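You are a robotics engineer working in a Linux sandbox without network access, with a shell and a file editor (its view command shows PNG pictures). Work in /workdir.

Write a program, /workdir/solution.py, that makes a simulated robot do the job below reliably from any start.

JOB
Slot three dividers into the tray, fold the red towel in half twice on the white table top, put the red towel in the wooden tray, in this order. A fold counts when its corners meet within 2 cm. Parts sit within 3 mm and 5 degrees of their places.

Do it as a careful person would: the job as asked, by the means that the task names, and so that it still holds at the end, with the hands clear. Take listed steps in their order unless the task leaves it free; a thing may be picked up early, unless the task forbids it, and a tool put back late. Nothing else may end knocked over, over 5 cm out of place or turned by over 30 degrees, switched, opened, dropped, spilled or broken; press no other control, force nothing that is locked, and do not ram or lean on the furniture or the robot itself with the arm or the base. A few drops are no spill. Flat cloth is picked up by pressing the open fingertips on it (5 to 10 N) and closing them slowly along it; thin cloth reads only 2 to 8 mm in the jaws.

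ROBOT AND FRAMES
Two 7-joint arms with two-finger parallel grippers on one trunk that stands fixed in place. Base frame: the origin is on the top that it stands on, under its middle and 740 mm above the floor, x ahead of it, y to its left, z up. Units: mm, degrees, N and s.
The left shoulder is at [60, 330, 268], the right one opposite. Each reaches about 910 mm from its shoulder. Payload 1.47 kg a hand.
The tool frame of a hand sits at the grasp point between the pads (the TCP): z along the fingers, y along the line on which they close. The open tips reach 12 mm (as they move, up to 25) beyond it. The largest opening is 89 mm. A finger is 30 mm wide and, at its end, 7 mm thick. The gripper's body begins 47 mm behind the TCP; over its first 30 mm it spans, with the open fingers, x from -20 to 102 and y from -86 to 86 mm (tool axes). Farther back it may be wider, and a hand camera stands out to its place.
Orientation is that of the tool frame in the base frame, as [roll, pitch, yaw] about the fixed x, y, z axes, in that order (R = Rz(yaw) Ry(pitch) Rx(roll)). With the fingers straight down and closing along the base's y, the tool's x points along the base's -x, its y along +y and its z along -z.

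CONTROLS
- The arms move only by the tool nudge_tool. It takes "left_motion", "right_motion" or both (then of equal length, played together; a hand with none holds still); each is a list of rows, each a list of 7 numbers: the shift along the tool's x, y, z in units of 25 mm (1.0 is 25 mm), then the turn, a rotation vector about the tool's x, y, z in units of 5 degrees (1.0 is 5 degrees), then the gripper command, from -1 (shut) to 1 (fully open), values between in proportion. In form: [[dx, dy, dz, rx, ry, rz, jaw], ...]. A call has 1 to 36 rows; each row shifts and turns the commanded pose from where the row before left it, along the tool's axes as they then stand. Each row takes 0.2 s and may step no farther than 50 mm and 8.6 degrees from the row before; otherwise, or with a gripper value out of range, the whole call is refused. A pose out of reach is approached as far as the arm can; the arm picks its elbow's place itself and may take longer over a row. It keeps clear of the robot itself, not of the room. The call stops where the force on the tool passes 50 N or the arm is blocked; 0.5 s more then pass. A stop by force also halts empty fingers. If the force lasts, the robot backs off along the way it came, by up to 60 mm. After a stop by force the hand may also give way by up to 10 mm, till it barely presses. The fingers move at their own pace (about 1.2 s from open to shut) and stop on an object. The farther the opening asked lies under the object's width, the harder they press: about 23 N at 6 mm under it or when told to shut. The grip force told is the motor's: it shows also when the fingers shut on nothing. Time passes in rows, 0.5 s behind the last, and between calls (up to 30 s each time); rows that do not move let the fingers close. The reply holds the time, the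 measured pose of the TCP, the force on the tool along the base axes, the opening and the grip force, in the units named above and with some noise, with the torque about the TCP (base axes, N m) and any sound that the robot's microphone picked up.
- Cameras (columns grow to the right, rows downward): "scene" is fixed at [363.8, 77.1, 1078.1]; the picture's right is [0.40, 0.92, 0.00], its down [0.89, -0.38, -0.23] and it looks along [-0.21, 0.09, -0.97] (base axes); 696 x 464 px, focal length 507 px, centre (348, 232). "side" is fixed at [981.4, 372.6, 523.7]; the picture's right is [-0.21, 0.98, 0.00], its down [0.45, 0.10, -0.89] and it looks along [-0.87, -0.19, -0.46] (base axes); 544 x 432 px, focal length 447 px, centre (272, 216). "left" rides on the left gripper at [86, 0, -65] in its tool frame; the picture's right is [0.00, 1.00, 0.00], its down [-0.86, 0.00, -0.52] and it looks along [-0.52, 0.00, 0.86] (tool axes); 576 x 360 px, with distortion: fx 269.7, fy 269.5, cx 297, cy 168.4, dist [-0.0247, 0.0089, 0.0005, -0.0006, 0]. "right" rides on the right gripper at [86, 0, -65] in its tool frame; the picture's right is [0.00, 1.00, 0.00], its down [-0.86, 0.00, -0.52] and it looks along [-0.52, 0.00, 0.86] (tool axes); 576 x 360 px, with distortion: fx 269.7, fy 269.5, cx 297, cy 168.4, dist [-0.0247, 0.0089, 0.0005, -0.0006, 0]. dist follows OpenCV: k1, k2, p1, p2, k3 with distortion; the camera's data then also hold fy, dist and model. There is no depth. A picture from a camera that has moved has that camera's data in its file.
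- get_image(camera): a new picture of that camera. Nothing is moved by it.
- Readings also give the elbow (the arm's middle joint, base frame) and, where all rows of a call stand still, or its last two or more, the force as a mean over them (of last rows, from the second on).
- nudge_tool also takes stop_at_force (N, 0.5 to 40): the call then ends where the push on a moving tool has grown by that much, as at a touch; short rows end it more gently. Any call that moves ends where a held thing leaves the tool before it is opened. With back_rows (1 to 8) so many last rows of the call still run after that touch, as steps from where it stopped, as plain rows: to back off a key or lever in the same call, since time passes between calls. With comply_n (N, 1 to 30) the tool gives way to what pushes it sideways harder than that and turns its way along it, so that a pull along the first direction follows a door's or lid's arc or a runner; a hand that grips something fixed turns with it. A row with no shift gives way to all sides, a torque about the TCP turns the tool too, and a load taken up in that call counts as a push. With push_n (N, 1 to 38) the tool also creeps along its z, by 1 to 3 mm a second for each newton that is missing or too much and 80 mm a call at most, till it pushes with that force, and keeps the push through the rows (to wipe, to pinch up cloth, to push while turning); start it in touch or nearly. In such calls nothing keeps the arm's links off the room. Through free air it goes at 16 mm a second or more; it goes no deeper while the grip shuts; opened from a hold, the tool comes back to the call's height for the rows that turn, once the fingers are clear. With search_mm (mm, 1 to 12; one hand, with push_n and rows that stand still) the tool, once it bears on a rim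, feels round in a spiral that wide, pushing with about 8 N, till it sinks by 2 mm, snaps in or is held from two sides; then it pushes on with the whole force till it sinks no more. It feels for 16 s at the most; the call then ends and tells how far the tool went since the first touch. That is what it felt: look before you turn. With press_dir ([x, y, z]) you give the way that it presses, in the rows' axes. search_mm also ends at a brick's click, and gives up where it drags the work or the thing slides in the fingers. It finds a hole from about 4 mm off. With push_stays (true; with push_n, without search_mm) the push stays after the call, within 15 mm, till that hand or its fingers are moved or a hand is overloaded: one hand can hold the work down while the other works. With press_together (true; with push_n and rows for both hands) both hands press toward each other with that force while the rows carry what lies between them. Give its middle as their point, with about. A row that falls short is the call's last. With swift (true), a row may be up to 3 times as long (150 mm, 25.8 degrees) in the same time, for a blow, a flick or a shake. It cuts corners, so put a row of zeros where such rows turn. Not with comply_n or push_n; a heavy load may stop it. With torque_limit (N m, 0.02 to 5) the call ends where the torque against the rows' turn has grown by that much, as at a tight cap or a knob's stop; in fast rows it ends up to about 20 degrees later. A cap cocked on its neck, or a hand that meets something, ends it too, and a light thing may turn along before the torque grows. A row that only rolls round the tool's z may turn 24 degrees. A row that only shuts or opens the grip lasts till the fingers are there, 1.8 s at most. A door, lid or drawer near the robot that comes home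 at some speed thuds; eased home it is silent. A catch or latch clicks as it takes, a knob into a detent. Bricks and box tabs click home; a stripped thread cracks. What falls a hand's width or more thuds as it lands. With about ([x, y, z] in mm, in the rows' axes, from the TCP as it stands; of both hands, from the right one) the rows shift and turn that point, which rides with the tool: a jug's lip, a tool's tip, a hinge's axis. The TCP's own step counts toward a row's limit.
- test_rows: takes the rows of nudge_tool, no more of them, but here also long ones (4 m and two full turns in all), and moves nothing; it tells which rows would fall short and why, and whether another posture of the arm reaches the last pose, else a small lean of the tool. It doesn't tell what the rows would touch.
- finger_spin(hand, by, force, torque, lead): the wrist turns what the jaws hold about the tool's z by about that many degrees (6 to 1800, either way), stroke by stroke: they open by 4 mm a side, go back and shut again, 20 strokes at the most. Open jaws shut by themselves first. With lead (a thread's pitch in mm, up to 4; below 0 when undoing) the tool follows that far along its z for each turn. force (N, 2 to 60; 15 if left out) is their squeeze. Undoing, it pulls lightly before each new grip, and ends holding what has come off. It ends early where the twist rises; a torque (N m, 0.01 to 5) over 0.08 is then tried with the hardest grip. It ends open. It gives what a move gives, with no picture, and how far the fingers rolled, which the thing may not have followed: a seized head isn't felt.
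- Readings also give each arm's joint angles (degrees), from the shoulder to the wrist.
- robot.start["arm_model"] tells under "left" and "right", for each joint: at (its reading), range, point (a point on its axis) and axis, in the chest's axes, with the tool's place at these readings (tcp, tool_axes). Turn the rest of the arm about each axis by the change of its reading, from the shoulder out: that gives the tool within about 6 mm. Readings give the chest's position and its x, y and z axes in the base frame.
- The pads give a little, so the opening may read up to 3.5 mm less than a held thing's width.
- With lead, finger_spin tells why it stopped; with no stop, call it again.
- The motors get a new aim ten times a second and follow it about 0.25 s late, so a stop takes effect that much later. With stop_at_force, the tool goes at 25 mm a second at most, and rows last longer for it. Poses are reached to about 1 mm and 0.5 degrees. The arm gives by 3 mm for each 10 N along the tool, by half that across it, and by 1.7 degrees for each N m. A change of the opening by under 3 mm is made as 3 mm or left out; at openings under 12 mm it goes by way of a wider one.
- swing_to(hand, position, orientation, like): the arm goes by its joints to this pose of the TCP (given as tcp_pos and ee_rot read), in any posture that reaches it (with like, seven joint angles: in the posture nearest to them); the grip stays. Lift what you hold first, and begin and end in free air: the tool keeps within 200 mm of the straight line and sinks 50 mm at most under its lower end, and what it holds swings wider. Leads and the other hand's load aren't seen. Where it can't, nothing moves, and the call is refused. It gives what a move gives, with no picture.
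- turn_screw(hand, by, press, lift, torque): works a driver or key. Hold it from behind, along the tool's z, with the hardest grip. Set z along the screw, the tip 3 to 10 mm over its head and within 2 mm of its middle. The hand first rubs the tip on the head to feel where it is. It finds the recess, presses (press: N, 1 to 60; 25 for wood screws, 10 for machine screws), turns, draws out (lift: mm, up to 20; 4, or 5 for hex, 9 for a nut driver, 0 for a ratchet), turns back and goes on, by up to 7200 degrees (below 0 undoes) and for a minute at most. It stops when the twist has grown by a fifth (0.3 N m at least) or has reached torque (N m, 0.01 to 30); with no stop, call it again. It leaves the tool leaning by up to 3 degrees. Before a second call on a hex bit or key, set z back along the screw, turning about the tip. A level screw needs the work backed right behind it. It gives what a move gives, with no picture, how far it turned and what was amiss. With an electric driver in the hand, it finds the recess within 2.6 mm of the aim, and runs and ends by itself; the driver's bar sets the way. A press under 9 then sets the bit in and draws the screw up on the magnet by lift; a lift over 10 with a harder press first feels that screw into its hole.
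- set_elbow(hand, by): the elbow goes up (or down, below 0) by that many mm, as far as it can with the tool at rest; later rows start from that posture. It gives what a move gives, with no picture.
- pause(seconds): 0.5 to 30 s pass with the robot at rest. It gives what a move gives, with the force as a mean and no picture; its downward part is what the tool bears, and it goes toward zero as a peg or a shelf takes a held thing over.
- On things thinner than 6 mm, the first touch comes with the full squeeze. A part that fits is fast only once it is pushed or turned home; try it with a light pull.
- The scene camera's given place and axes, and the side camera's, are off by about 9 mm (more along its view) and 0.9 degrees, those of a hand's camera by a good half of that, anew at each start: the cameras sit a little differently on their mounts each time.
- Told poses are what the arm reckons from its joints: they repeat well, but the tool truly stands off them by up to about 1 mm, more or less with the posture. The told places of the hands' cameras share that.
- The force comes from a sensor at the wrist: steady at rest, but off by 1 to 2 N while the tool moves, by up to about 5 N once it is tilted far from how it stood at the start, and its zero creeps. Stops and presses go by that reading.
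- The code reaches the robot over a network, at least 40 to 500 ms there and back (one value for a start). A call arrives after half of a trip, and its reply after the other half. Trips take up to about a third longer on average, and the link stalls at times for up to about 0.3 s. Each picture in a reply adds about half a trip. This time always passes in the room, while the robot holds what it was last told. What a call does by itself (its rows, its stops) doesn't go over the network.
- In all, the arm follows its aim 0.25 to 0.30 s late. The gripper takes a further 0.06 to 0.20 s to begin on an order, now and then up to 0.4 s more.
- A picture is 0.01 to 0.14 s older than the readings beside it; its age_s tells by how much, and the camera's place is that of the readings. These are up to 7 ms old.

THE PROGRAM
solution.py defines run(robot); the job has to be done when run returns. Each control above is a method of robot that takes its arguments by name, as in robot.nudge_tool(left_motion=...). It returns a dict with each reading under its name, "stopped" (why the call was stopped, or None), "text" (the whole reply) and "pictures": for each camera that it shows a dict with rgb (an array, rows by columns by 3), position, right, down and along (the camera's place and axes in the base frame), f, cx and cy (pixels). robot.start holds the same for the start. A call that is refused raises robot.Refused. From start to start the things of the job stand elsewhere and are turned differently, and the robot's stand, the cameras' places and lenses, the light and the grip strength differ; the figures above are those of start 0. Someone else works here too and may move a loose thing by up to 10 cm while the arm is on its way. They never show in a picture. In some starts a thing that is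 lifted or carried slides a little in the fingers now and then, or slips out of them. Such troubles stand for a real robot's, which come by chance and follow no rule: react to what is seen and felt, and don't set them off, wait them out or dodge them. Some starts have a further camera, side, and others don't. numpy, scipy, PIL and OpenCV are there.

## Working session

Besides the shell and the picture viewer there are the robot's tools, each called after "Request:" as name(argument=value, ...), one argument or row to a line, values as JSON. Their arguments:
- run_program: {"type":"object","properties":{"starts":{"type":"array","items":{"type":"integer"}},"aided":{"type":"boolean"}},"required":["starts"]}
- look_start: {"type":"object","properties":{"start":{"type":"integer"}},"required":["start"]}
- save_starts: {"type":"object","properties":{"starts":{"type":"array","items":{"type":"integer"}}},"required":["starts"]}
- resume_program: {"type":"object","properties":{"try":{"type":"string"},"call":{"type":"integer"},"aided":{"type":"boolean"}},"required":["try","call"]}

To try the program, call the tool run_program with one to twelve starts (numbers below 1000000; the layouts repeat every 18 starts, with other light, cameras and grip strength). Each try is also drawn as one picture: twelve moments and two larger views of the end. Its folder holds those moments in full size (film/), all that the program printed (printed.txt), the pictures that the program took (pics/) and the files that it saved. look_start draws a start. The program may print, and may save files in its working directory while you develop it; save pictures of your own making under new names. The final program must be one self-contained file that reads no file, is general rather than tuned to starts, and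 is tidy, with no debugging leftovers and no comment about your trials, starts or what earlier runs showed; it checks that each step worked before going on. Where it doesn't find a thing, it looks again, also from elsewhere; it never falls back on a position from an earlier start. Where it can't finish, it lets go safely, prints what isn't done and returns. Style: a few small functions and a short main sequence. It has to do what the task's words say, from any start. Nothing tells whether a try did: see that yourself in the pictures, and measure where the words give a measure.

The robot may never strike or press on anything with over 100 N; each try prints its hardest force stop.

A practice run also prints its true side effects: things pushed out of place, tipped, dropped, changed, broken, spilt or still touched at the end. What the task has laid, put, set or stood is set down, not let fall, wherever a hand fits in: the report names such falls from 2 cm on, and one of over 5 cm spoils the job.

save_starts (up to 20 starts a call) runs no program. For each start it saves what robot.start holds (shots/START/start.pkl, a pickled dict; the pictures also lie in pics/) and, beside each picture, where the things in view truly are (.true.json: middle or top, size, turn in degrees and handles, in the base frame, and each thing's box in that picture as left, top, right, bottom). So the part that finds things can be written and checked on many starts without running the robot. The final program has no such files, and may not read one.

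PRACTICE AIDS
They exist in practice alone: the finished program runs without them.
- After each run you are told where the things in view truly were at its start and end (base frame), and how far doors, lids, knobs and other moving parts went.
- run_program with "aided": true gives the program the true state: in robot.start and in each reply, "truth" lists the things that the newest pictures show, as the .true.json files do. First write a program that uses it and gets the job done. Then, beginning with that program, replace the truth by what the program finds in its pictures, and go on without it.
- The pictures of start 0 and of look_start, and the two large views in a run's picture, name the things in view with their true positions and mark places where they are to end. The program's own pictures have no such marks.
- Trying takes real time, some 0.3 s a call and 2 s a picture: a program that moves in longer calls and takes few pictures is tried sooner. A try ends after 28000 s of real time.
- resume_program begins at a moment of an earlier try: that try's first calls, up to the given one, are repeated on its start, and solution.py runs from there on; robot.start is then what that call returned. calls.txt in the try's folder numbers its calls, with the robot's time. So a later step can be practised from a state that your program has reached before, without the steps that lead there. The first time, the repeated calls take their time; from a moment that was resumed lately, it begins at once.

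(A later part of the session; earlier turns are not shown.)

```bash
cd /workdir; cat dev/tow.py
```

```text
# ---------------------------------------------------------------- handling the towel
# `side` is 1 where the tray stands on the left and -1 where it stands on the right.
MIDDLE = 150.       # of the free part of the table, toward the tray


def abreast(x, middle, span, z, splay=85.):
    """Poses of both hands side by side, their camera sides turned outward by `splay`; height and splay may be given for each."""
    return {hand: [x, middle + SIDE[hand] * span / 2, height, SIDE[hand] * angle]
            for hand, height, angle in zip(HANDS, z * np.ones(2), splay * np.ones(2))}


def carry(rig, waypoints, step=14.):
    """Move the hands that hold the towel through waypoints."""
    for goals in waypoints:
        need(rig.move(goals, step) and all(map(rig.holds, goals)), 'the towel slipped or was out of reach')


def pinch(rig, spots, span, force, toward=(0., 0.), roll=0., least=0., most=OPEN):
    """Press open fingertips on the cloth and close them along it; `spots` gives x, y, heading and maybe pitch for each hand.

    With `toward`, one finger stands and the other strokes that way. It strokes again for the lower layers while the bite
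    is thinner than `least`, and eases a bite that is thicker than `most`.
    """
    def at(z):
        return {hand: np.r_[spot[:2], z, np.r_[spot[2:], 0][:2], roll * np.dot(toward, unit(spot[2] + 90))] for hand, spot in spots.items()}

    for hand in spots:
        rig.jaw[hand] = span
        rig.swing(hand, at(120)[hand])
    need(rig.move(at(48), 25), 'the hand did not reach the towel')
    stroke = np.multiply(toward, span / 2 - 2)
    for again in range(3):
        if again:
            roll += 1.5
            rig.move({hand: rig.pose(hand) + [0, 0, 6, 0, 0, 0] for hand in spots})
            rig.grip(dict.fromkeys(spots, span), 6, -stroke)
        rig.move(at(8), 4, stop_at_force=4)
        rig.grip(dict.fromkeys(spots, span), 4, push_n=force)
        if rig.grip(dict.fromkeys(spots, 0), 13, stroke, 1.3 * roll, push_n=force):
            rig.grip(dict.fromkeys(spots, 0), 3, push_n=force)
        show(rig, 'closed') #D
        if not least or min(rig.read(hand, 'gripper_width') for hand in spots) > least:
            break
    for _ in range(3):
        jammed = [hand for hand in spots if rig.read(hand, 'gripper_width') > most]
        if jammed:
            rig.move({hand: rig.pose(hand) + [0, 0, 3, 0, 0, 0] for hand in jammed})
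            rig.grip(dict.fromkeys(jammed, 23), 3, np.multiply(toward, 6))
            rig.grip(dict.fromkeys(jammed, 23), 3, push_n=force)
            rig.grip(dict.fromkeys(jammed, 0), 6, np.multiply(toward, -5), push_n=force)
            show(rig, 'again') #D
    rig.move({hand: np.r_[rig.pose(hand)[:2], pose[2:5]] for hand, pose in at(48).items()}, 8)
    show(rig, 'pinched') #D
    return all(map(rig.holds, spots))


def stretch(rig, middle, span, most, height, splay=85.):
    """Lift the towel with both hands and part them until it is taut; gives their distance."""
    def pull():
        return (rig.read('right', 'wrist_force')[1] - rig.read('left', 'wrist_force')[1]) / 2

    carry(rig, [abreast(350, middle, span, height, splay)], 25)
    slack = pull()
    while span < most and pull() < slack + .8:
        span += 6
        carry(rig, [abreast(350, middle, span, height, splay)])
    show(rig, f'taut {span}') #D
    return span - 6


def find_towel(rig, side):
    """A point well inside the towel, wherever it lies."""
    near, far = HANDS[::side]
    for hand, spot in ((near, [400, 150 * side]), (near, [330, 520 * side]), (far, [400, -250 * side])):
        rig.park(OTHER[hand])
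        try:
            outline = np.float32(towel_outline(rig.look(hand, spot, 450), 12))
        except Setback:
            continue
        spots = [p for p in grid(np.arange(0, 560, 10), np.arange(-700, 700, 10)).reshape(-1, 2) if np.linalg.norm(p - SHOULDER[near]) > 210]
        return max(spots, key=lambda p: cv2.pointPolygonTest(outline, p, True))
    raise Setback('the towel is not in view')


def take_up(rig, side):
    """Get the towel into one hand, from any state."""
    near, far = HANDS[::side]
    if len(rig.holders()) == 2:
        back = max(0, min(rig.pose(hand)[0] for hand in HANDS) - 320)
        rig.move({hand: rig.pose(hand) - np.eye(6)[0] * back for hand in HANDS}, 20)
        rig.grip({far: OPEN})
    for hand in (far, near):
        rig.shift(hand, max(180, rig.pose(hand)[2]))
    if rig.holders():
        return
    xy = find_towel(rig, side)
    heading = bearing(xy - SHOULDER[near])
    rig.park(far)
    rig.swing(near, [*xy, 130, heading])
    for z in (52, 42):
        rig.grip({near: 50})
        rig.move({near: [*xy, z, heading]}, 15)
        rig.grip({near: 0})
        show(rig, 'heap') #D
        if rig.holds(near):
            return
    need(pinch(rig, {near: [*xy, heading]}, 70, 8), 'the towel was not caught')


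def hang(rig, hand, axis, twisted=0.):
    carry(rig, [{hand: [*axis, 690, bearing(axis - SHOULDER[hand]) + twisted, 20]}], 30)


def take_lowest(rig, hand, axis, misses):
    """Take the lowest tip of the hanging towel between the pads; gives its height, or None."""
    def view(heading, height):
        rig.swing(hand, [*(axis + 170 * unit(heading)), height, heading, -60])
        return rig.picture(hand)

    headings, twists = SIDE[hand] * np.array([97, 76, 55]), np.roll([0, 65, -65, 30, -30], -2 * misses)
    hang(rig, OTHER[hand], axis, twists[0] * SIDE[hand])
    pic = view(headings[1], 360)
    rays = hanging_tips(pic)
    if not len(rays):
        return None
    height = pic.position[2] + rays[0, 2] / np.linalg.norm(rays[0, :2]) * np.linalg.norm(axis - pic.position[:2])
    for i, widest in enumerate((33, 48, 48)):
        if i:
            hang(rig, OTHER[hand], axis, twists[i] * SIDE[hand])
            rig.call('pause', seconds=3.)
        found = lowest_tip([view(heading, np.clip(height + 75, 260, 500)) for heading in headings], axis)
        log('lowest', found) #D
        if found:
            tip, ahead = found[0], unit(headings)[0]
            widths = np.where((tip[0] + 340 * ahead < 570) & (tip[0] + 200 * ahead > 275), found[1], 99)
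            if min(widths) < widest:
                break
    if not found:
        return None
    heading = headings[np.argmin(widths)]
    rig.move({hand: [*(tip[:2] + 90 * unit(heading)), tip[2] + 10, heading, -90]})
    rig.move({hand: [*(tip[:2] + 5 * unit(heading)), tip[2] + 10, heading, -90]}, 25)
    rig.grip({hand: 0})
    rig.shift(hand, tip[2] + 40, 20)
    show(rig, 'air') #D
    return tip[2] if rig.holds(hand) else None


def take_diagonal(rig, side):
    """Pass the towel from hand to hand by its lowest tip until two opposite corners are held; gives their distance."""
    axis, misses = np.array([310, 70 * side]), 0
    for _ in range(8):
        need(rig.holders(), 'the towel slipped')
        holder = rig.holders()[0]
        helper = OTHER[holder]
        rig.grip({helper: OPEN})
        rig.park(helper)
        rig.shift(holder, max(250, rig.pose(holder)[2]))
        height = take_lowest(rig, helper, axis, misses)
        if height is None:
            misses += 1
            continue
        length = 690 - height
        log('length', length) #D
        if length > 485:
            return length - 12
        rig.move(abreast(340, axis[1], length - 20, 450), 30)
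        rig.move({holder: [340, axis[1] + SIDE[holder] * .35 * length, 450 - .3 * length, 85 * SIDE[holder]],
                  helper: [340, axis[1] - SIDE[holder] * .35 * length, 450 + .3 * length, 85 * SIDE[helper]]}, 30)
        if rig.holds(helper):
            rig.grip({holder: OPEN})
    raise Setback('two opposite corners were not caught')


def let_go(rig, hands, middle):
    rig.grip(dict.fromkeys(hands, 60))
    rig.move({hand: abreast(280, middle, 420, 260, 45)[hand] for hand in hands})


def take_corner(rig, hand, middle, end):
    """Pinch the trailing corner on one hand's side (`end`), with the pleat along its short edge; gives its name, or None.

    The hand on that side comes with its wrist wound outward, for the turn that it will have to make.
    """
    for opening, force, flaw in ((44, 8, 1.4), (48, 9, 1.7), (52, 10, 1.7)):
        corner = trailing_corner(rig.look(hand, [400, middle + 60 * SIDE[end]], 240, 0, 15), middle, SIDE[end])
        log('corner', corner) #D
        if corner.flaw > flaw:
            return None
        heading = wrap(corner.inward + 180 - 45 * SIDE[end])
        inset = np.array([20, 10 + opening / 2]) + .7 * max(0, corner.gap - 5)
        spot = corner.point - quadrant(heading) @ (inset * [1, SIDE[end]])
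        if hand == end:
            azimuth = bearing(spot - SHOULDER[hand])
            heading = azimuth + np.clip(heading + 180 * SIDE[hand] - azimuth, -168, 168)
        if pinch(rig, {hand: [*spot, heading]}, opening, force):
            return corner.name


def take_short_edge(rig, first, middle):
    """With a long edge held, draw the corner under one hand onto the table and take it with the other; gives its name, or None."""
    second = OTHER[first]
    rise = 170 * (np.array(HANDS) == second)
    carry(rig, [abreast(300, middle, 320, 200)], 25)
    span = np.sqrt(stretch(rig, middle, 346, 420, 400) ** 2 - 170 ** 2)
    carry(rig, [abreast(545, middle, span, 320 + rise)], 20)
    carry(rig, [abreast(x, middle, span, z) for x, z in ((300, 180 + rise), (195, 85 + rise), (195, 85))], 18)
    let_go(rig, [second], middle)
    return take_corner(rig, second, middle, first)


def take_edge(rig, side):
    """Get the ends of a short edge into the hands; gives the name of each hand's corner and the hand that took its corner first.

    A tip taken in the air is twisted, so each hand swaps it for a corner that trails flat as the towel is drawn onto the table.
    The far hand is to hold an even corner: those stick out a little and stay flat, as the second fold needs it.
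    """
    (near, far), middle = HANDS[::side], 140 * side
    for _ in range(5):
        take_up(rig, side)
        span = take_diagonal(rig, side)
        carry(rig, [abreast(350, middle, span - 34, 400)], 25)
        carry(rig, [abreast(x, middle, span, z) for x, z in ((545, 305), (300, 172), (260, 130))], 18)
        seen = min((trailing_corner(rig.picture(hand), middle, SIDE[hand]) for hand in HANDS), key=lambda corner: corner.flaw)
        log('prelook', seen) #D
        first, second = (near, far) if seen.name % 2 else (far, near)
        carry(rig, [abreast(195, middle, span, 75)], 18)
        let_go(rig, [first], middle)
        if take_corner(rig, first, middle, first) is None:
            continue
        name = take_short_edge(rig, first, MIDDLE * side)
        if name is not None and name % 2 == (second == near):
            return {second: name, first: name ^ 1}, first
    raise Setback('a short edge was not caught')


def lay_out(rig, middle, first):
    """Lay the towel, held by a short edge, flat on the table; the hand that took its corner first turns along with it."""
    splay = np.where(np.array(HANDS) == first, -85, 85)
    carry(rig, [abreast(350, middle, 230, 250, splay)], 25)
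    span = stretch(rig, middle, 270, 330, 480, splay)
    need(span < 324, 'a long edge was taken for a short one')
    carry(rig, [abreast(550, middle, span, 462, splay)], 20)
    rig.call('pause', seconds=1.5)
    truth(rig, 'curtain') #D
    carry(rig, [abreast(x, middle, span, z, splay) for x, z in ((545, 420), (190, 70))], 28)
    let_go(rig, HANDS, middle)


def front_end(rig, hand, pic, middle):
    """How far ahead the laid towel reaches, counting a part that hangs over the table's edge."""
    def front(pic):
        outline = towel_outline(pic)
        return outline[np.abs(outline[:, 1] - middle) < 25, 0].max(initial=0)

    x = front(pic)
    beyond = pick(pic.colour[0], pic.project(lifted(grid([x + 20], middle + np.arange(-60, 60, 10)), 0)))
    log('front', x, np.median(beyond)) #D
    if np.median(beyond) > -.4 or x > 490:
        return x
    seeming = np.clip(front(rig.look(hand, [x + 155, middle], 115, 0, -25)) - x, 0, 100)
    log('seeming', seeming) #D
    return x + 115 * seeming / (155 - seeming) - 7


def first_fold(rig, side, names):
    """Pinch the middles of both long edges, lift the towel so that its halves hang together, and lay it down."""
    near, far = HANDS[::side]
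    middle = MIDDLE * side
    rig.park(far)
    pic = rig.look(near, [460, middle], 450, 0, 14)
    outline = towel_outline(pic)
    across = outline[np.abs(outline[:, 0] - 400) < 20, 1].mean()
    ends = stripe_ends(pic, outline, np.array([front_end(rig, near, pic, across) - LONG / 2, across]))
    heading, width = bearing(ends['left'] - ends['right']) - 90, np.linalg.norm(ends['left'] - ends['right']) + 45
    log('ends', ends, heading, width) #D
    need(-45 < width - SHORT < 28 and abs(heading) < 15, 'the towel did not lie flat')
    spots = {hand: [*(end + unit(heading) * (4 if names[hand] > 1 else -4)), heading + 90 * SIDE[hand]] for hand, end in ends.items()}
    rig.swing(near, abreast(280, middle, 420, 260, 45)[near])
    need(pinch(rig, spots, 46, 8), 'the long edges were not caught')
    span = stretch(rig, middle, 265, 300, 270)
    carry(rig, [abreast(515, middle, span, 250)])
    rig.call('pause', seconds=2.)
    truth(rig, 'double') #D
    carry(rig, [abreast(x, middle, span, z) for x, z in ((295, 130), (220, 40))])
    let_go(rig, HANDS, middle)


def second_fold(rig, side):
    """Pinch both ends of the doubled towel's far edge and lay that edge on the near one."""
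    near, far = HANDS[::side]
    out, inset, pitch, tilt = {near: -1, far: 1}, {near: 8, far: 40}, {near: 0, far: -10}, {near: .5, far: 1}
    rig.park(far)
    outline = towel_outline(rig.look(near, [380, MIDDLE * side], 360), 3)
    centre, heading, size, filled = rectangle(outline)
    log('rect', centre, heading, size, filled) #D
    need(np.all(np.abs(size - [LONG / 2, SHORT + 5]) < [11, 18]) and filled > .95, 'the first fold was not true')
    ends = {hand: outer_corner(outline, np.diag([out[hand], -side])) for hand in out}
    spots = {hand: [*(ends[hand] + [-inset[hand] * out[hand], 18 * side]), 90 - 90 * out[hand], pitch[hand]] for hand in out}
    need(pinch(rig, spots, 44, 7, (0, side), 3.5, most=7.5), 'the doubled edge was not caught')
    span, reach = rig.pose(far)[0] - rig.pose(near)[0], ends[far][0] - rig.pose(far)[0]
    bite = np.mean([(rig.pose(hand)[1] - ends[hand][1]) * side for hand in out])
    aim = {near: np.array([208., 190 * side]), far: np.array([208. + span, 190 * side])}

    def at(short, z, roll=0):
        return {hand: [*(aim[hand] - [0, short * side]), z, 90 - 90 * out[hand], pitch[hand], -roll * side * out[hand] * tilt[hand]] for hand in out}

    carry(rig, [at(180, 95)])
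    behind = (rig.pose(far)[:2] - towel_outline(rig.picture(far)))
    log('behind', (behind[np.abs(behind[:, 0]) < 50, 1] * side).max(initial=0)) #D
    need((behind[np.abs(behind[:, 0]) < 50, 1] * side).max(initial=0) < 35, 'the lower layer was left behind')
    carry(rig, [at(200, 162), at(162, 135), at(100, 85)])
    seen = {hand: outer_corner(towel_outline(rig.picture(hand)), np.diag([out[hand], side])) for hand in out}
    log('seen', seen, 'bite', bite) #D
    need(abs(seen[far][1] - aim[far][1]) < 60, 'the doubled towel did not lie flat')
    aim = {far: seen[far] - [reach, 0], near: np.array([seen[far][0] - reach - span, seen[near][1]])}
    carry(rig, [at(bite + 16, 58, 15), at(bite - 8, 38, 25)], 8)
    rig.grip(dict.fromkeys(HANDS, 30), 3)
    rig.move(at(bite - 12, 85, 10), 10)
    rig.move(at(90, 220))
    rig.park(far)


def see_packet(rig, side, spot, z, name, heading=0.):
    """The twice folded towel, with corner `name` on top, as seen from above a spot."""
    pic = rig.look(HANDS[::side][0], spot + 62 * unit(heading), 340, heading)
    centre, heading, size, filled = rectangle(towel_outline(pic, z))
    packet = Packet(centre, heading, size, filled, *corner_stack(pic, quadrant(heading) * [1, side], name, z + 3))
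    log('packet', *packet) #D
    return packet


def smooth_corner(rig, side, name):
    """Stroke the edge that the fingers have turned back flat again; gives the packet as it lies then."""
    hand, packet = HANDS[::side][0], see_packet(rig, side, np.array([320, 125 * side]), 6, name)
    for inside, behind, tip in ((55, 64, 9), (12, 45, 7.5)):
        ways = quadrant(packet.heading) * [1, side]
        rig.jaw[hand] = 0
        rig.swing(hand, [*(packet.corner - ways @ [inside, behind]), 100, packet.heading])
        rig.grip({hand: 0})
        for across, z, step in ((-behind, 25.5 + tip, 16), (40, 25.5 + tip, 8), (40, 80, 20)):
            rig.move({hand: [*(packet.corner + ways @ [-inside, across]), z, packet.heading]}, step)
        packet = see_packet(rig, side, packet.centre, 6, name)
        if packet.short[1] < 8 and packet.flaw < 1:
            break
    return packet


def is_neat(packet, slack):
    """Whether a packet is a quarter of the towel with its corners together; a `slack` over 1 eases the limits."""
    misfit = np.abs(packet.size - [207, 159]) / [14, 10]
    return max(*misfit, (1 - packet.filled) / .05, np.linalg.norm(packet.short) / 12, packet.flaw) < slack


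def fold_towel(rig, side):
    """Fold the towel twice on the table; gives the packet and the name of the corner that lies on top."""
    names, first = take_edge(rig, side)
    log('names', names, _C[0]) #D
    lay_out(rig, MIDDLE * side, first)
    first_fold(rig, side, names)
    second_fold(rig, side)
    top = names[HANDS[::side][1]]
    return smooth_corner(rig, side, top), top


def compartment(tray):
    """The middle of the tray's free part."""
    return tray.middle - 52 * unit(tray.heading)


def stow_towel(rig, tray, packet, name):
    """Take the folded towel by the end that has no corners and draw it in over the tray's front, so that it trails flat."""
    side = int(np.sign(tray.middle[1]))
    hand, place, ahead = HANDS[::side][0], compartment(tray), heading_near(tray.heading, 0)
    heading, onward = packet.heading, unit(packet.heading)
    spot = packet.centre - (packet.size[0] / 2 - 38) * onward
    need(pinch(rig, {hand: [*spot, heading + 90 * side]}, 56, 10, onward, least=7.6), 'the folded towel was not caught')

    def at(x, z):
        return {hand: [*(place + x * unit(ahead)), z, ahead + 90 * side]}

    front = (tray.middle - place) @ unit(ahead) + 230
    carry(rig, [{hand: [*(spot + x * onward), z, heading + 90 * side]} for x, z in ((50, 130), (140, 250))])
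    truth(rig, 'hanging') #D
    carry(rig, [{hand: [place[0] + front, 300 * side, 280, 90 * side]}, at(front, 280), at(front, 220)], 20)
    carry(rig, [at(92, 165), at(17, 100), at(-38, 48)], 12)
    rig.move(at(-38, 25), 4, stop_at_force=3)
    truth(rig, 'laid') #D
    rig.grip({hand: 56}, 10, -24 * unit(ahead), push_n=4)
    rig.shift(hand, 130, 14)
    return see_packet(rig, side, place, 12, name, 90 * side)
```

```bash
cd /workdir; cat dev/tv.py; cat dev/main.py; cat dev/cap.py; cat dev/dbg.py
```

```text
# ---------------------------------------------------------------- seeing the towel
LONG, SHORT, CHECK = 430., 320., 45.
MARGINS = ((39, 29), (39, 19), (29, 19), (29, 29))    # per corner: first stripe along its long and its short edge
Corner = namedtuple('Corner', 'point inward name flaw gap')
Packet = namedtuple('Packet', 'centre heading size filled corner short flaw')


def lifted(xy, z):
    return np.concatenate([xy, np.full(np.shape(xy)[:-1] + (1,), z)], -1)


def grid(xs, ys):
    return np.stack(np.meshgrid(xs, ys, indexing='ij'), -1).astype(float)


def redness(pic, xy, z=2.):
    _, red, yellow = pic.colour
    return pick(red - yellow * .8, pic.project(lifted(xy, z)))


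def towel_outline(pic, z=2.):
    """The towel's outline at height z, a point every millimetre."""
    xy = grid(np.arange(-100, 650, 1.), np.arange(-760, 760, 1.))
    mask = (redness(pic, xy, z) > .42).astype(np.uint8)
    mask = cv2.morphologyEx(mask, cv2.MORPH_OPEN, np.ones((3, 3)))
    mask = cv2.morphologyEx(mask, cv2.MORPH_CLOSE, cv2.getStructuringElement(cv2.MORPH_ELLIPSE, (23, 23)))
    contours = [c for c in cv2.findContours(mask, cv2.RETR_EXTERNAL, cv2.CHAIN_APPROX_NONE)[0] if cv2.contourArea(c) > 900]
    need(contours, 'the towel is not in view')
    contour = max(contours, key=cv2.contourArea)[:, 0]
    points = gaussian_filter1d(xy[contour[:, 1], contour[:, 0]], 1., axis=0, mode='wrap')
    way = np.r_[0, np.cumsum(np.linalg.norm(np.diff(points, axis=0), axis=1))]
    points = np.stack([np.interp(np.arange(way[-1]), way, c) for c in points.T], 1)
    return points[::int(np.sign(cv2.contourArea(points.astype(np.float32), True)))]


def tips(outline, arm=30):
    """The outline's sharp convex points, each with the bearing that leads inward."""
    behind, ahead = np.roll(outline, arm, 0) - outline, np.roll(outline, -arm, 0) - outline
    angle = (bearing(behind.T) - bearing(ahead.T)) % 360
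    sharp = (angle == minimum_filter1d(angle, arm + 5, mode='wrap')) & (angle < 135)
    return zip(outline[sharp], (bearing(ahead.T) + angle / 2)[sharp])


def plaid(s, first):
    """Redness at distance s inside an edge whose first stripe lies at `first`."""
    return (.25 + .75 * np.clip((np.abs(wrap(s - first, CHECK)) - 5.2) / 4 + .5, 0, 1)) * np.clip(s / 3 + .5, 0, 1)


def trailing_corner(pic, middle, side):
    """Of the outline's tips that point ahead on one side of the middle, the best match of a corner; `flaw` is under 1 for a true one."""
    s, wide = np.arange(-14, 72., 2), np.arange(-52, 86., 2)
    mask = np.float32((s[:, None] + s > 30) | (np.minimum(s[:, None], s) < -2))
    kinds = [(name, np.float32(np.outer(*[plaid(s, first) for first in margins[::-side]]))) for name, margins in enumerate(MARGINS)]
    outline, found = towel_outline(pic), [Corner(None, 0, 0, np.inf, 0)]
    for tip, inward in tips(outline):
        for angle in inward + np.arange(-26, 27, 2) if tip[0] > 280 and -15 < (tip[1] - middle) * side < 200 and unit(inward)[0] < -.4 else ():
            ways = quadrant(angle - 45).T
            patch = np.nan_to_num(redness(pic, tip + grid(wide, wide) @ ways), nan=.6)
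            patch = np.float32(np.clip(patch / max(.5, np.percentile(patch[30:, 30:], 80)), 0, 1))
            power = cv2.matchTemplate(patch ** 2, mask, cv2.TM_CCORR)
            for name, pattern in kinds:
                errors = power - 2 * cv2.matchTemplate(patch, pattern * mask, cv2.TM_CCORR) + np.sum(pattern ** 2 * mask)
                error, _, at, _ = cv2.minMaxLoc(errors)
                point = tip + (2 * np.array(at[::-1]) + wide[0] - s[0]) @ ways
                found.append(Corner(point, wrap(angle), name, np.sqrt(max(error, 0) / mask.sum()) / .15,
                                    np.linalg.norm(outline - point, axis=1).min()))
    return min(found, key=lambda corner: corner.flaw)


def red_mask(pic, least=.45):
    """The largest red patch of a picture, with its pale stripes filled in; `least` is the redness that counts toward its size."""
    _, red, yellow = pic.colour
    red = cv2.medianBlur(red - 1.2 * np.maximum(yellow, 0), 3)
    mask = cv2.morphologyEx(np.uint8(red > .13), cv2.MORPH_CLOSE, cv2.getStructuringElement(cv2.MORPH_ELLIPSE, (11, 11)))
    labels = cv2.connectedComponents(mask)[1]
    sizes = np.bincount(labels[red > least], minlength=1)
    sizes[0] = 200
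    return (labels == sizes.argmax()) & (mask > 0)


def hanging_tips(pic):
    """Rays to the lowest points of the towel, lowest first, in a picture that is upside down."""
    mask = red_mask(pic)
    rows = gaussian_filter1d(np.where(mask.any(0), mask.argmax(0), 360.), .7) + 1e-6 * np.arange(mask.shape[1])
    columns = np.flatnonzero((rows == minimum_filter1d(rows, 25)) & mask.any(0))
    pixels = sorted(((u, mask[:, u].argmax()) for u in columns), key=lambda pixel: pixel[1])[:4]
    return pic.rays(pixels) if pixels else []


def lowest_tip(pics, axis):
    """The lowest tip of a towel that hangs about an upright axis, and how wide it looks in each picture; or None."""
    points = [meeting([pic.position for pic in pics], rays) for rays in product(*map(hanging_tips, pics))]
    points = [(tip[2] + 5 * miss, tip) for tip, miss in points if miss < 12 and np.linalg.norm(tip[:2] - axis) < 140]
    if not points:
        return None
    tip = min(points, key=lambda point: point[0])[1]
    across = np.arange(-45, 46.)[:, None]
    return tip, [np.nansum(pick(np.float32(red_mask(pic)), pic.project(tip + [0, 0, 25] + across * pic.axes[0]))) for pic in pics]


def stripe_place(profile, s):
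    """Where a profile of redness, sampled at the places s, has its pale stripes; and how clear they are."""
    wave = np.mean((np.mean(profile) - profile) * np.exp(2j * np.pi * s / CHECK)) / np.mean(profile)
    return np.angle(wave) / 2 / np.pi * CHECK, abs(wave)


def stripe_ends(pic, outline, point):
    """For each hand, where the cross stripe nearest to a point comes within 20 mm of the towel's long edge on that side."""
    def centred(at):
        s = np.arange(-CHECK, CHECK)
        place, clear = stripe_place(redness(pic, at + grid(s, np.arange(-15, 16, 3))).mean(1), s)
        log('stripe', at, place, clear) #D
        need(clear > .08, 'the towel did not lie flat')
        return at + [place, 0]

    ends = dict.fromkeys(HANDS, centred(point))
    for hand, _ in product(HANDS, range(9)):
        room = cv2.pointPolygonTest(np.float32(outline), ends[hand], True) - 20
        ends[hand] = centred(ends[hand] + [0, SIDE[hand] * min(room, 25)])
    return ends


def outer_corner(outline, ways):
    """Where the outline's outermost edges toward two ways (columns) meet."""
    way = outline @ ways
    tip = way[way.sum(1).argmax()]
    return ways @ np.percentile(way[np.linalg.norm(way - tip, axis=1) < 35], 85, axis=0)


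def rectangle(outline):
    """Middle, heading and size of the smallest rectangle round an outline, and the share of it that is filled."""
    heading = wrap(cv2.minAreaRect(np.float32(outline))[2], 90)
    low, high = np.percentile(outline @ quadrant(heading), [8, 92], axis=0)
    return quadrant(heading) @ (low + high) / 2, heading, high - low, cv2.contourArea(np.float32(outline)) / np.prod(high - low)


def corner_stack(pic, ways, name, z):
    """The folded towel's outer corner toward two ways (columns), how far short of it corner `name` lies on top, and its flaw there."""
    way = towel_outline(pic, z) @ ways
    tip = way[way.sum(1).argmax()]
    edges = way[np.linalg.norm(way - tip, axis=1) < 35].max(0)
    s, wide = np.arange(3, 76., 1.5), np.arange(-6, 100., 1.5)
    pattern, found = np.float32(np.outer(*[plaid(s, first) for first in MARGINS[name]])), []
    for angle in range(-10, 11, 2):
        patch = np.nan_to_num(redness(pic, (edges - grid(wide, wide) @ quadrant(angle).T) @ ways.T, z))
        patch = np.float32(np.clip(patch / max(.4, np.percentile(patch, 70)), 0, 1))
        error, _, at, _ = cv2.minMaxLoc(cv2.matchTemplate(patch, pattern, cv2.TM_SQDIFF))
        found.append((quadrant(angle) @ (1.5 * np.array(at[::-1]) + wide[0] - s[0]), np.sqrt(max(error, 0) / pattern.size) / .2))
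    return ways @ edges, *min(found, key=lambda match: match[1])


# ---------------------------------------------------------------- the job
def fold_and_stow(rig, tray):
    """Fold the towel and put it in the tray, from the beginning again as long as a check fails."""
    side, reason = int(np.sign(tray.middle[1])), None
    for slack in (1, 1.1, 1.2, 1.35, 1.5, 1.7, 2, 2.5):
        log('ATTEMPT', slack, rig.state['t'], _C[0]) #D
        try:
            packet, top = fold_towel(rig, side)
            log('FOLDED', is_neat(packet, slack), rig.state['t'], _C[0]) #D
            need(is_neat(packet, slack), 'its corners did not meet')
            tray = slot_dividers(rig, tray)
            packet = stow_towel(rig, tray, packet, top)
            log('STOWED', is_neat(packet, 1.3 * slack), rig.state['t'], _C[0]) #D
            need(is_neat(packet, 1.3 * slack) and np.linalg.norm(packet.centre - compartment(tray)) < 25, 'it did not stay folded in the tray')
            return
        except Setback as setback:
            log('SETBACK', setback, rig.state['t'], _C[0]); truth(rig, 'setback') #D
            reason = setback
    raise reason


def finish(rig):
    """Lower what is still held to the table, let go and take the hands away."""
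    if rig.holders():
        with suppress(Setback):
            rig.move({hand: [330, 130 * SIDE[hand], 200, 0] for hand in rig.holders()}, 25)
    for hand in rig.holders():
        with suppress(Setback):
            rig.shift(hand, 35, 5, stop_at_force=6)
            rig.grip({hand: 60})
    for hand in HANDS:
        with suppress(Setback):
            rig.shift(hand, max(200, rig.pose(hand)[2]))
            rig.park(hand)


def run(robot):
    rig, to_do = Rig(robot), 'slotting the dividers, folding the towel and putting it in the tray'
    rig.truth = robot.start.get('truth', []) #D
    try:
        rig.calibrate()
        tray = slot_dividers(rig, find_tray(rig))
        log('DIVIDERS', rig.state['t'], _C[0]) #D
        to_do = 'folding the towel and putting it in the tray'
        fold_and_stow(rig, tray)
    except Setback as setback:
        print(f'Not done: {to_do} ({setback}).')
    finish(rig)
class Late(Exception): pass
_take_up, _take_lowest = take_up, take_lowest
def take_up(rig, side):
    if rig.state['t'] > CAP: raise Late()
    _take_up(rig, side)
def take_lowest(rig, *a):
    if rig.state['t'] > CAP + 60: raise Late()
    return _take_lowest(rig, *a)
CAP = 450
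run = guarded(run)


import pickle, json, time, sys
np.set_printoptions(precision=1, suppress=True, linewidth=200)
_LOG = open('log.txt', 'w'); _N = [0]; _C = [0]
np.set_printoptions(legacy='1.25')
def log(*a): print(*a, file=_LOG, flush=True)
def things(rig, name): return [t for t in getattr(rig, 'truth', []) if t['name'] == name]
def tw(rig, tag=''):
    t = things(rig, 'red towel')
    log('  T', tag, 't', rig.state['t'], 'call', _C[0], t and (np.array(t[0]['own_corners']).astype(int).tolist(), t[0]['lies_open'], t[0]['top_z'], 'spread', int(np.linalg.norm(np.array(t[0]['own_corners'])[:, None] - t[0]['own_corners'], axis=2).max())))
_picture = Rig.picture
def _saved(rig, hand, tag=None):
    pic = _picture(rig, hand); _N[0] += 1
    f = sys._getframe(1)
    while f.f_code.co_name in ('look', 'view', 'survey', '<dictcomp>', '<listcomp>'): f = f.f_back
    tag = tag or f.f_code.co_name.replace('_', '')
    pickle.dump({**rig.state, 'pictures': {hand: pic.data}, 'truth': getattr(rig, 'truth', []), 'place': (pic.position, pic.axes)}, open(f'snap_{_N[0]:03d}_{hand}_{tag}.pkl', 'wb'))
    log('  P', _N[0], tag, 'call', _C[0]) if any(k in tag for k in ('tray', 'divider', 'lookouts')) else tw(rig, f'#{_N[0]} {tag}')
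    return pic
Rig.picture = _saved
def show(rig, tag=''):
    log('  S', tag, 't', rig.state['t'], 'call', _C[0], *[f"| {h[0]} {rig.pose(h).round().astype(int)} F{rig.state[h+'_wrist_force']} w{rig.state[h+'_gripper_width']}" for h in HANDS], (rig.state['stopped'] or '')[:60])
def resumed(robot):
    g = Rig(robot); start = int(__import__('os').getcwd().split('start')[-1])
    S0 = pickle.load(open(f'/workdir/shots/{start}/start.pkl', 'rb'))
    robot.start['arm_model'] = S0['arm_model']
    g.mount = {h: find_mount([S0['pictures'][h]])[0] for h in HANDS}
    g.jaw = {h: (0 if g.read(h, 'grasp_force') > 5 else float(g.read(h, 'gripper_width'))) for h in HANDS}
    return g
_call = Rig.call
def _logged(self, name, **args):
    _C[0] += 1
    r = _call(self, name, **args)
    if 'truth' in r: self.truth = r['truth']
    for h in HANDS:
        if h + '_elbow' in r and r[h + '_elbow'][0] < -160: log('ELBOW', name, h, r[h + '_elbow'], [int(v) for v in r[h + '_joint angles']])
    if r.get('stopped') and 'as was asked' not in r['stopped']: log('STOP', r.get('t'), r['stopped'][:150])
    for line in r.get('text', '').split('\n'):
        if ('short' in line or 'out of reach' in line) and name != 'get_image': log('SHORT', r.get('t'), line[:200])
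    return r
Rig.call = _logged
def truth(g, tag):
    r = g.call('get_image', camera='scene'); _N[0] += 1
    pickle.dump({**g.state, **r}, open(f'snap_{_N[0]:03d}_scene_{tag}.pkl', 'wb'))
    tw(g, f'#{_N[0]} {tag}'); t = things(g, 'red towel')
    return np.array(t[0]['own_corners']) if t else None
def guarded(f):
    def run(robot):
        try: f(robot)
        except Exception:
            import traceback; log(traceback.format_exc()[-1500:]); print('crashed')
    return run
START = int(__import__('os').getcwd().split('start')[-1]) if 'start' in __import__('os').getcwd() else -1
def variant():
    n = json.load(open('/workdir/dev/var.json')); json.dump(n + 1, open('/workdir/dev/var.json', 'w')); log('VARIANT', n)
    return n
def dv(rig, hand=None):
    for t in things(rig, 'tray divider') + [t for t in things(rig, 'wooden tray') if 'centre' in t]:
        if hand and t['name'] == 'tray divider' and t['centre'][2] < 60: continue
        log('   true', t['name'][:4], t['centre'], t['yaw'], t['tilt'], hand and t['name'] == 'tray divider' and rig.axes(hand).T @ (t['centre'] - rig.read(hand, 'tcp_pos')) or '' if False else (rig.axes(hand).T @ (t['centre'] - rig.read(hand, 'tcp_pos')) if hand else ''))
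```

```bash
cd /workdir; cat dev/cam.py dev/dv.py
```

```text
# ---------------------------------------------------------------- cameras
LENS_AT = np.array([86., 0., -64.5])
LENS_AXES = np.array([[0., 1., 0.], [-.856, 0., -.517], [-.517, 0., .856]])
FINGER = np.array([[[-12.6, 43.67, -20], [-12.6, 43.67, 6]], [[-10, 43.73, 11.2], [10, 43.55, 10.92]],
                   [[16.8, 46.9, 10.5], [16.8, 48.9, 10.55]], [[17.5, 50.3, 7], [17.5, 50.3, 0]],
                   [[10, 56.8, -9], [10, 56.9, -18]]])       # outline of an open finger as its camera sees it


def turn(rotvec):
    return Rotation.from_rotvec(rotvec, degrees=True).as_matrix()


class Picture:
    def __init__(self, data, position, axes):
        self.data, self.position, self.axes = data, position, axes

    @cached_property
    def gray(self):
        return cv2.GaussianBlur(self.data['rgb'].astype(np.float32).mean(2), (0, 0), .6)

    @cached_property
    def colour(self):
        """Per pixel: log brightness, redness and yellowness, all zero on the white table."""
        L = np.log(cv2.GaussianBlur(self.data['rgb'].astype(np.float32), (0, 0), .7) + 4)
        light, red, yellow = L.mean(2), L[..., 0] - L[..., 1], L[..., 1] - L[..., 2]
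        white = light > np.percentile(light, 80)
        return [c - np.median(c[white]) for c in (light, red, yellow)]

    @cached_property
    def pale(self):
        """Per pixel: about 1 on the dividers' pale wood and 0 on all else."""
        light, red, yellow = self.colour
        return np.maximum((yellow - 1.5 * red) * np.exp(light) / .15, -.2)

    @cached_property
    def brown(self):
        light, red, _ = self.colour
        return np.float32((light < -.45) & (np.abs(cv2.blur(red, (3, 3)) - .36) < .24))

    @cached_property
    def unbrown(self):
        """Per pixel: a measure that rises from brown wood to the white table, lit or in shadow."""
        rgb = cv2.GaussianBlur(np.float32(self.data['rgb']), (0, 0), .7)
        return rgb / np.median(rgb[self.gray > np.percentile(self.gray, 80)], axis=0) @ [-1.5, 1, 1]

    def project(self, points):
        d = self.data
        Y = (points - self.position) @ self.axes.T
        x, y = (Y[..., i] / np.maximum(Y[..., 2], 1e-3) for i in (0, 1))
        k1, k2, p1, p2, _ = d['dist']
        r2 = np.minimum(x * x + y * y, 4)
        g = 1 + r2 * (k1 + r2 * k2)
        return np.stack([d['f'] * (x * g + 2 * p1 * x * y + p2 * (r2 + 2 * x * x)) + d['cx'],
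                         d['fy'] * (y * g + p1 * (r2 + 2 * y * y) + 2 * p2 * x * y) + d['cy']], -1)

    def rays(self, pixels):
        d = self.data
        K = np.array([[d['f'], 0, d['cx']], [0, d['fy'], d['cy']], [0, 0, 1]])
        flat = cv2.undistortPoints(np.array(pixels, float).reshape(-1, 1, 2), K, np.array(d['dist'], float))[:, 0]
        rays = np.c_[flat, np.ones(len(flat))] @ self.axes
        return rays / np.linalg.norm(rays, axis=1, keepdims=True)

    def hit(self, pixels, z):
        """Points at height z that these pixels show."""
        rays = self.rays(pixels)
        return self.position + rays * ((z - self.position[2]) / rays[:, 2:])


def meeting(origins, rays):
    """The point nearest to some rays, and its mean distance from them."""
    across = [np.eye(3) - np.outer(ray, ray) for ray in rays]
    point = np.linalg.solve(sum(across), sum(A @ origin for A, origin in zip(across, origins)))
    return point, np.mean([np.linalg.norm(A @ (point - origin)) for A, origin in zip(across, origins)])


def pick(image, pixels):
    """Values of an image at pixel places; NaN outside of it."""
    flat = pixels.reshape(-1, 2).T[::-1]
    return map_coordinates(image, flat, order=1, cval=np.nan).reshape(pixels.shape[:-1])


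def along(segments, spacing, least=2):
    """Points on line segments, and for each a point a little farther on."""
    points = [(a + (b - a) * s, a + (b - a) * (s + .001)) for a, b in segments
              for n in [int(np.linalg.norm(b - a) / spacing) + least] for s in (np.arange(n) + .5) / n]
    return np.array(points).transpose(1, 0, 2)


def normals(pixels, onward):
    t = onward - pixels
    return t[:, ::-1] * [1, -1] / np.linalg.norm(t, axis=1, keepdims=True)


def steepest(image, pixels, normal, reach):
    """Places near `pixels` where the image rises most steeply along `normal`, and that slope."""
    s = np.arange(-reach - .5, reach + .6, .25)
    profile = pick(image, pixels[:, None] + normal[:, None] * s[:, None])
    slope = gaussian_filter1d(np.nan_to_num(np.gradient(profile, .25, axis=1)), 2.5, axis=1)
    k, i = slope[:, 1:-1].argmax(1) + 1, np.arange(len(pixels))
    a, b, c = slope[i, k - 1], slope[i, k], slope[i, k + 1]
    offset = s[k] + .25 * np.clip((a - c) / np.minimum(2 * (a - 2 * b + c), -1e-9), -1, 1)
    return pixels + normal * offset[:, None], b * np.isfinite(profile).all(1)


def fit_edges(views, guess, reaches, prior, least):
    """Fit parameters so that model edges lie on rising edges of images; gives them and the share of edge found.

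    `views` lists (image, model); model(q) gives pixels on the edges and pixels a little farther on, clockwise.
    """
    q = np.array(guess, float)
    for reach in reaches:
        found = []
        for image, model in views:
            pixels, onward = model(q)
            normal = normals(pixels, onward)
            found.append((model, normal, *steepest(image, pixels, normal, reach)))

        def miss(p):
            return np.concatenate([((model(p)[0] - seen) * normal).sum(1) * (slope > least)
                                   for model, normal, seen, slope in found] + [(p - guess) * prior])

        fit = least_squares(miss, q, loss='cauchy', f_scale=reach / 6, diff_step=1e-5, max_nfev=30)
        q = fit.x
    slopes = np.concatenate([f[3] for f in found])
    return q, np.sum((slopes > least) & (np.abs(fit.fun[:len(slopes)]) < .8)) / max(1, np.sum(slopes != 0))


def find_mount(shots):
    """Shift and turn of a hand camera on its mount, from pictures of its own open fingers."""
    outline = along(np.r_[FINGER, FINGER[:, ::-1] * [1, -1, 1]], 1.2)

    def model(m):
        return Picture(shots[0], LENS_AT + m[:3], LENS_AXES @ turn(m[3:]).T).project(outline)

    images = [Picture(shot, None, None).gray for shot in shots]
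    light, normal = np.log(np.max(images, axis=0) + 5), normals(*model(np.zeros(6)))

    def contrast(m):
        pixels = model(m)[0]
        return np.nansum(np.minimum(pick(light, pixels + 4 * normal) - pick(light, pixels - 4 * normal), .4))

    shifts = product(range(-14, 15, 2), range(-14, 15, 2), range(-12, 13, 4))
    guess = max((np.r_[LENS_AXES.T @ shift, 0, 0, 0] for shift in shifts), key=contrast)
    return fit_edges([(image, model) for image in images], guess, (7, 4, 2.5), [0, 0, 0, .6, .6, .6], 3)


def box(*size):
    return np.array(list(product((-.5, .5), repeat=3))) * size


def outline_of(pic, corners, middle, axes):
    """The edges of a convex body that bound it in a picture, clockwise, in the body's own axes."""
    Y = (middle + corners @ axes.T - pic.position) @ pic.axes.T
    hull = cv2.convexHull((Y[:, :2] / Y[:, 2:]).astype(np.float32), returnPoints=False)[:, 0]
    return np.stack([corners[hull], corners[np.roll(hull, -1)]], 1)


# ---------------------------------------------------------------- seeing the tray and the dividers
TRAY, DIVIDER = box(374, 215, 40), np.r_[box(198, 6, 40), box(190, 6, 48)]
SLOTS = (147.5, 112.5, 77.5)                          # from the tray's middle
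Tray = namedtuple('Tray', 'middle heading')           # the heading leads toward the slots
Divider = namedtuple('Divider', 'middle axes share')  # axes: length, thickness and height, as of a tool that holds its faces
Hold = namedtuple('Hold', 'hand offset pitch by_edges')


def best_patch(pic, image, z, spot, reach, sizes, pull=0.):
    """Contrast, middle, heading and width of the level rectangle that stands out most; `pull` favours one through `spot`."""
    s = np.arange(-reach, reach + 1, 2.)
    plan = np.float32(np.nan_to_num(pick(image, pic.project(lifted(spot + grid(s, s), z))), nan=.3))
    found = []
    for heading in range(-90, 90, 2):
        turned = cv2.warpAffine(plan, cv2.getRotationMatrix2D((reach / 2, reach / 2), -heading, 1), plan.shape)
        for size in sizes:
            cells = np.int32(size)[::-1] // 4 * 2 + 1
            inner, outer = (cv2.boxFilter(turned, -1, n, normalize=False) for n in (cells, cells + 10))
            contrast = inner / cells.prod() - (outer - inner) / ((cells + 10).prod() - cells.prod())
            i, j = np.unravel_index(np.argmax(contrast - pull * np.abs(s)), plan.shape)
            found.append((contrast[i, j] - pull * abs(s[j]), contrast[i, j], spot + quadrant(heading) @ s[[i, j]], heading, size[1]))
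    return max(found, key=lambda patch: patch[0])[1:]


def see_tray(pic, known=None):
    """The tray in a picture, or None. Its slots lie at the end with the pale ribs, or at the same end as known."""
    spot = known.middle if known else pic.hit([[297, 168]], 40)[0, :2]
    contrast, middle, heading, _ = best_patch(pic, pic.brown, 40, spot, 380 if known else 520, [(376, 216)])
    log('tray', contrast, middle, heading) #D
    if contrast < .4:
        return None
    outline = along(outline_of(pic, TRAY, np.r_[middle, 20], turn([0, 0, heading])), 3)

    def model(q):
        return pic.project(np.r_[q[:2], 20] + outline @ turn([0, 0, q[2]]).T)

    q, _ = fit_edges([(-cv2.blur(pic.brown, (3, 3)), model)], np.r_[middle, heading], (14, 5), .05, .1)
    q, share = fit_edges([(pic.unbrown, model)], q, (6, 3, 1.5), .05, .03)
    log('rim', np.round(q, 2).tolist(), share) #D
    if known:
        return Tray(q[:2], heading_near(q[2], known.heading))
    ribs = grid(np.arange(66, 160, 2), [-95, -92, 92, 95])
    lights = [pick(pic.colour[0], pic.project(lifted(q[:2] + ribs @ quadrant(q[2] + end).T, 38))) for end in (0, 180)]
    ripples = [np.nan_to_num(np.diff(light, axis=0)).std() for light in lights]
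    log('ribs', ripples) #D
    return Tray(q[:2], q[2] + 180 * np.argmax(ripples))


def fit_divider(pics, middle, axes, reaches, prior, shine=0.):
    """Refine a divider's place on its outline; `prior` holds back its shift, its turn and how much thicker it may look.

    `shine` lets brightness count beside colour, for a dark background.
    """
    def model(pic):
        outline = along(outline_of(pic, DIVIDER, middle, axes), 3, 5)
        return lambda q: pic.project(middle + (q[:3] + outline * [1, 1 + q[6] / 6, 1] @ turn(q[3:6]).T) @ axes.T)

    images = [-np.minimum(pic.pale, 1 if not shine else .7) - shine * pic.gray / np.percentile(pic.gray, 90) for pic in pics]
    for reach in reaches:
        q, share = fit_edges(list(zip(images, map(model, pics))), np.zeros(7), [reach], np.array(prior), .08)
        middle, axes = middle + axes @ q[:3], axes @ turn(q[3:6])
    return Divider(middle, axes, share)


def in_slot(tray, slot):
    """A divider as it sits in a slot, its length pointing away from the robot."""
    heading = heading_near(tray.heading + 90, 90 * np.sign(tray.middle[1]))
    return Divider(np.r_[tray.middle + slot * unit(tray.heading), 30], attitude(heading), 1.)


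def is_seated(pic, place):
    """Whether a divider's top edge shows all along a slot, and no farther."""
    x = np.arange(-106, 107.)
    top = pick(pic.pale, pic.project(place.middle + lifted(grid(x, np.arange(-3, 4)), -24) @ place.axes.T)).max(1) > .2
    log('seated', top[np.abs(x) < 92].mean(), x[top].min(initial=0), x[top].max(initial=0)) #D
    return top[np.abs(x) < 92].mean() > .9 and top[np.abs(x) > 101].sum() < 3


def spot_divider(pic, spot, reach, seated, pull=0.):
    """Rough middle, heading and width of a divider that isn't one of the seated ones, or None."""
    image = np.clip(pic.pale / .6, 0, 1)
    for middle, axes, _ in seated:
        cv2.fillConvexPoly(image, cv2.convexHull(np.int32(pic.project(middle + box(204, 12, 52) @ axes.T))), 0)
    contrast, *patch = best_patch(pic, image, 30, spot, reach, ((214, 7), (214, 20), (200, 34), (182, 44)), pull)
    log('spot', contrast, *patch) #D
    return patch if contrast > .35 else None


def held_divider(pic, tcp, axes, hold):
    """The divider in the fingers, from its edges and the front end that the hand's own camera sees."""
    x, axes = np.arange(10, 88, .5), axes @ turn([0, -hold.pitch, 0])
    middle, bottom = (20, 23) if hold.by_edges else (25, 49)
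    strip = pick(pic.pale, pic.project(tcp + lifted(grid(x, [-1, 0, 1]), bottom) @ axes.T)).mean(1)
    end = x[np.argmax(np.cumsum(np.clip(np.nan_to_num(strip), 0, .6) - .25))]
    return fit_divider([pic], tcp + axes @ [end - 99, 0, middle], axes @ turn([90 * hold.by_edges, 0, 0]), (8, 4, 2), [.02, .1, .1, 1, .1, .1, 30], 2)
```

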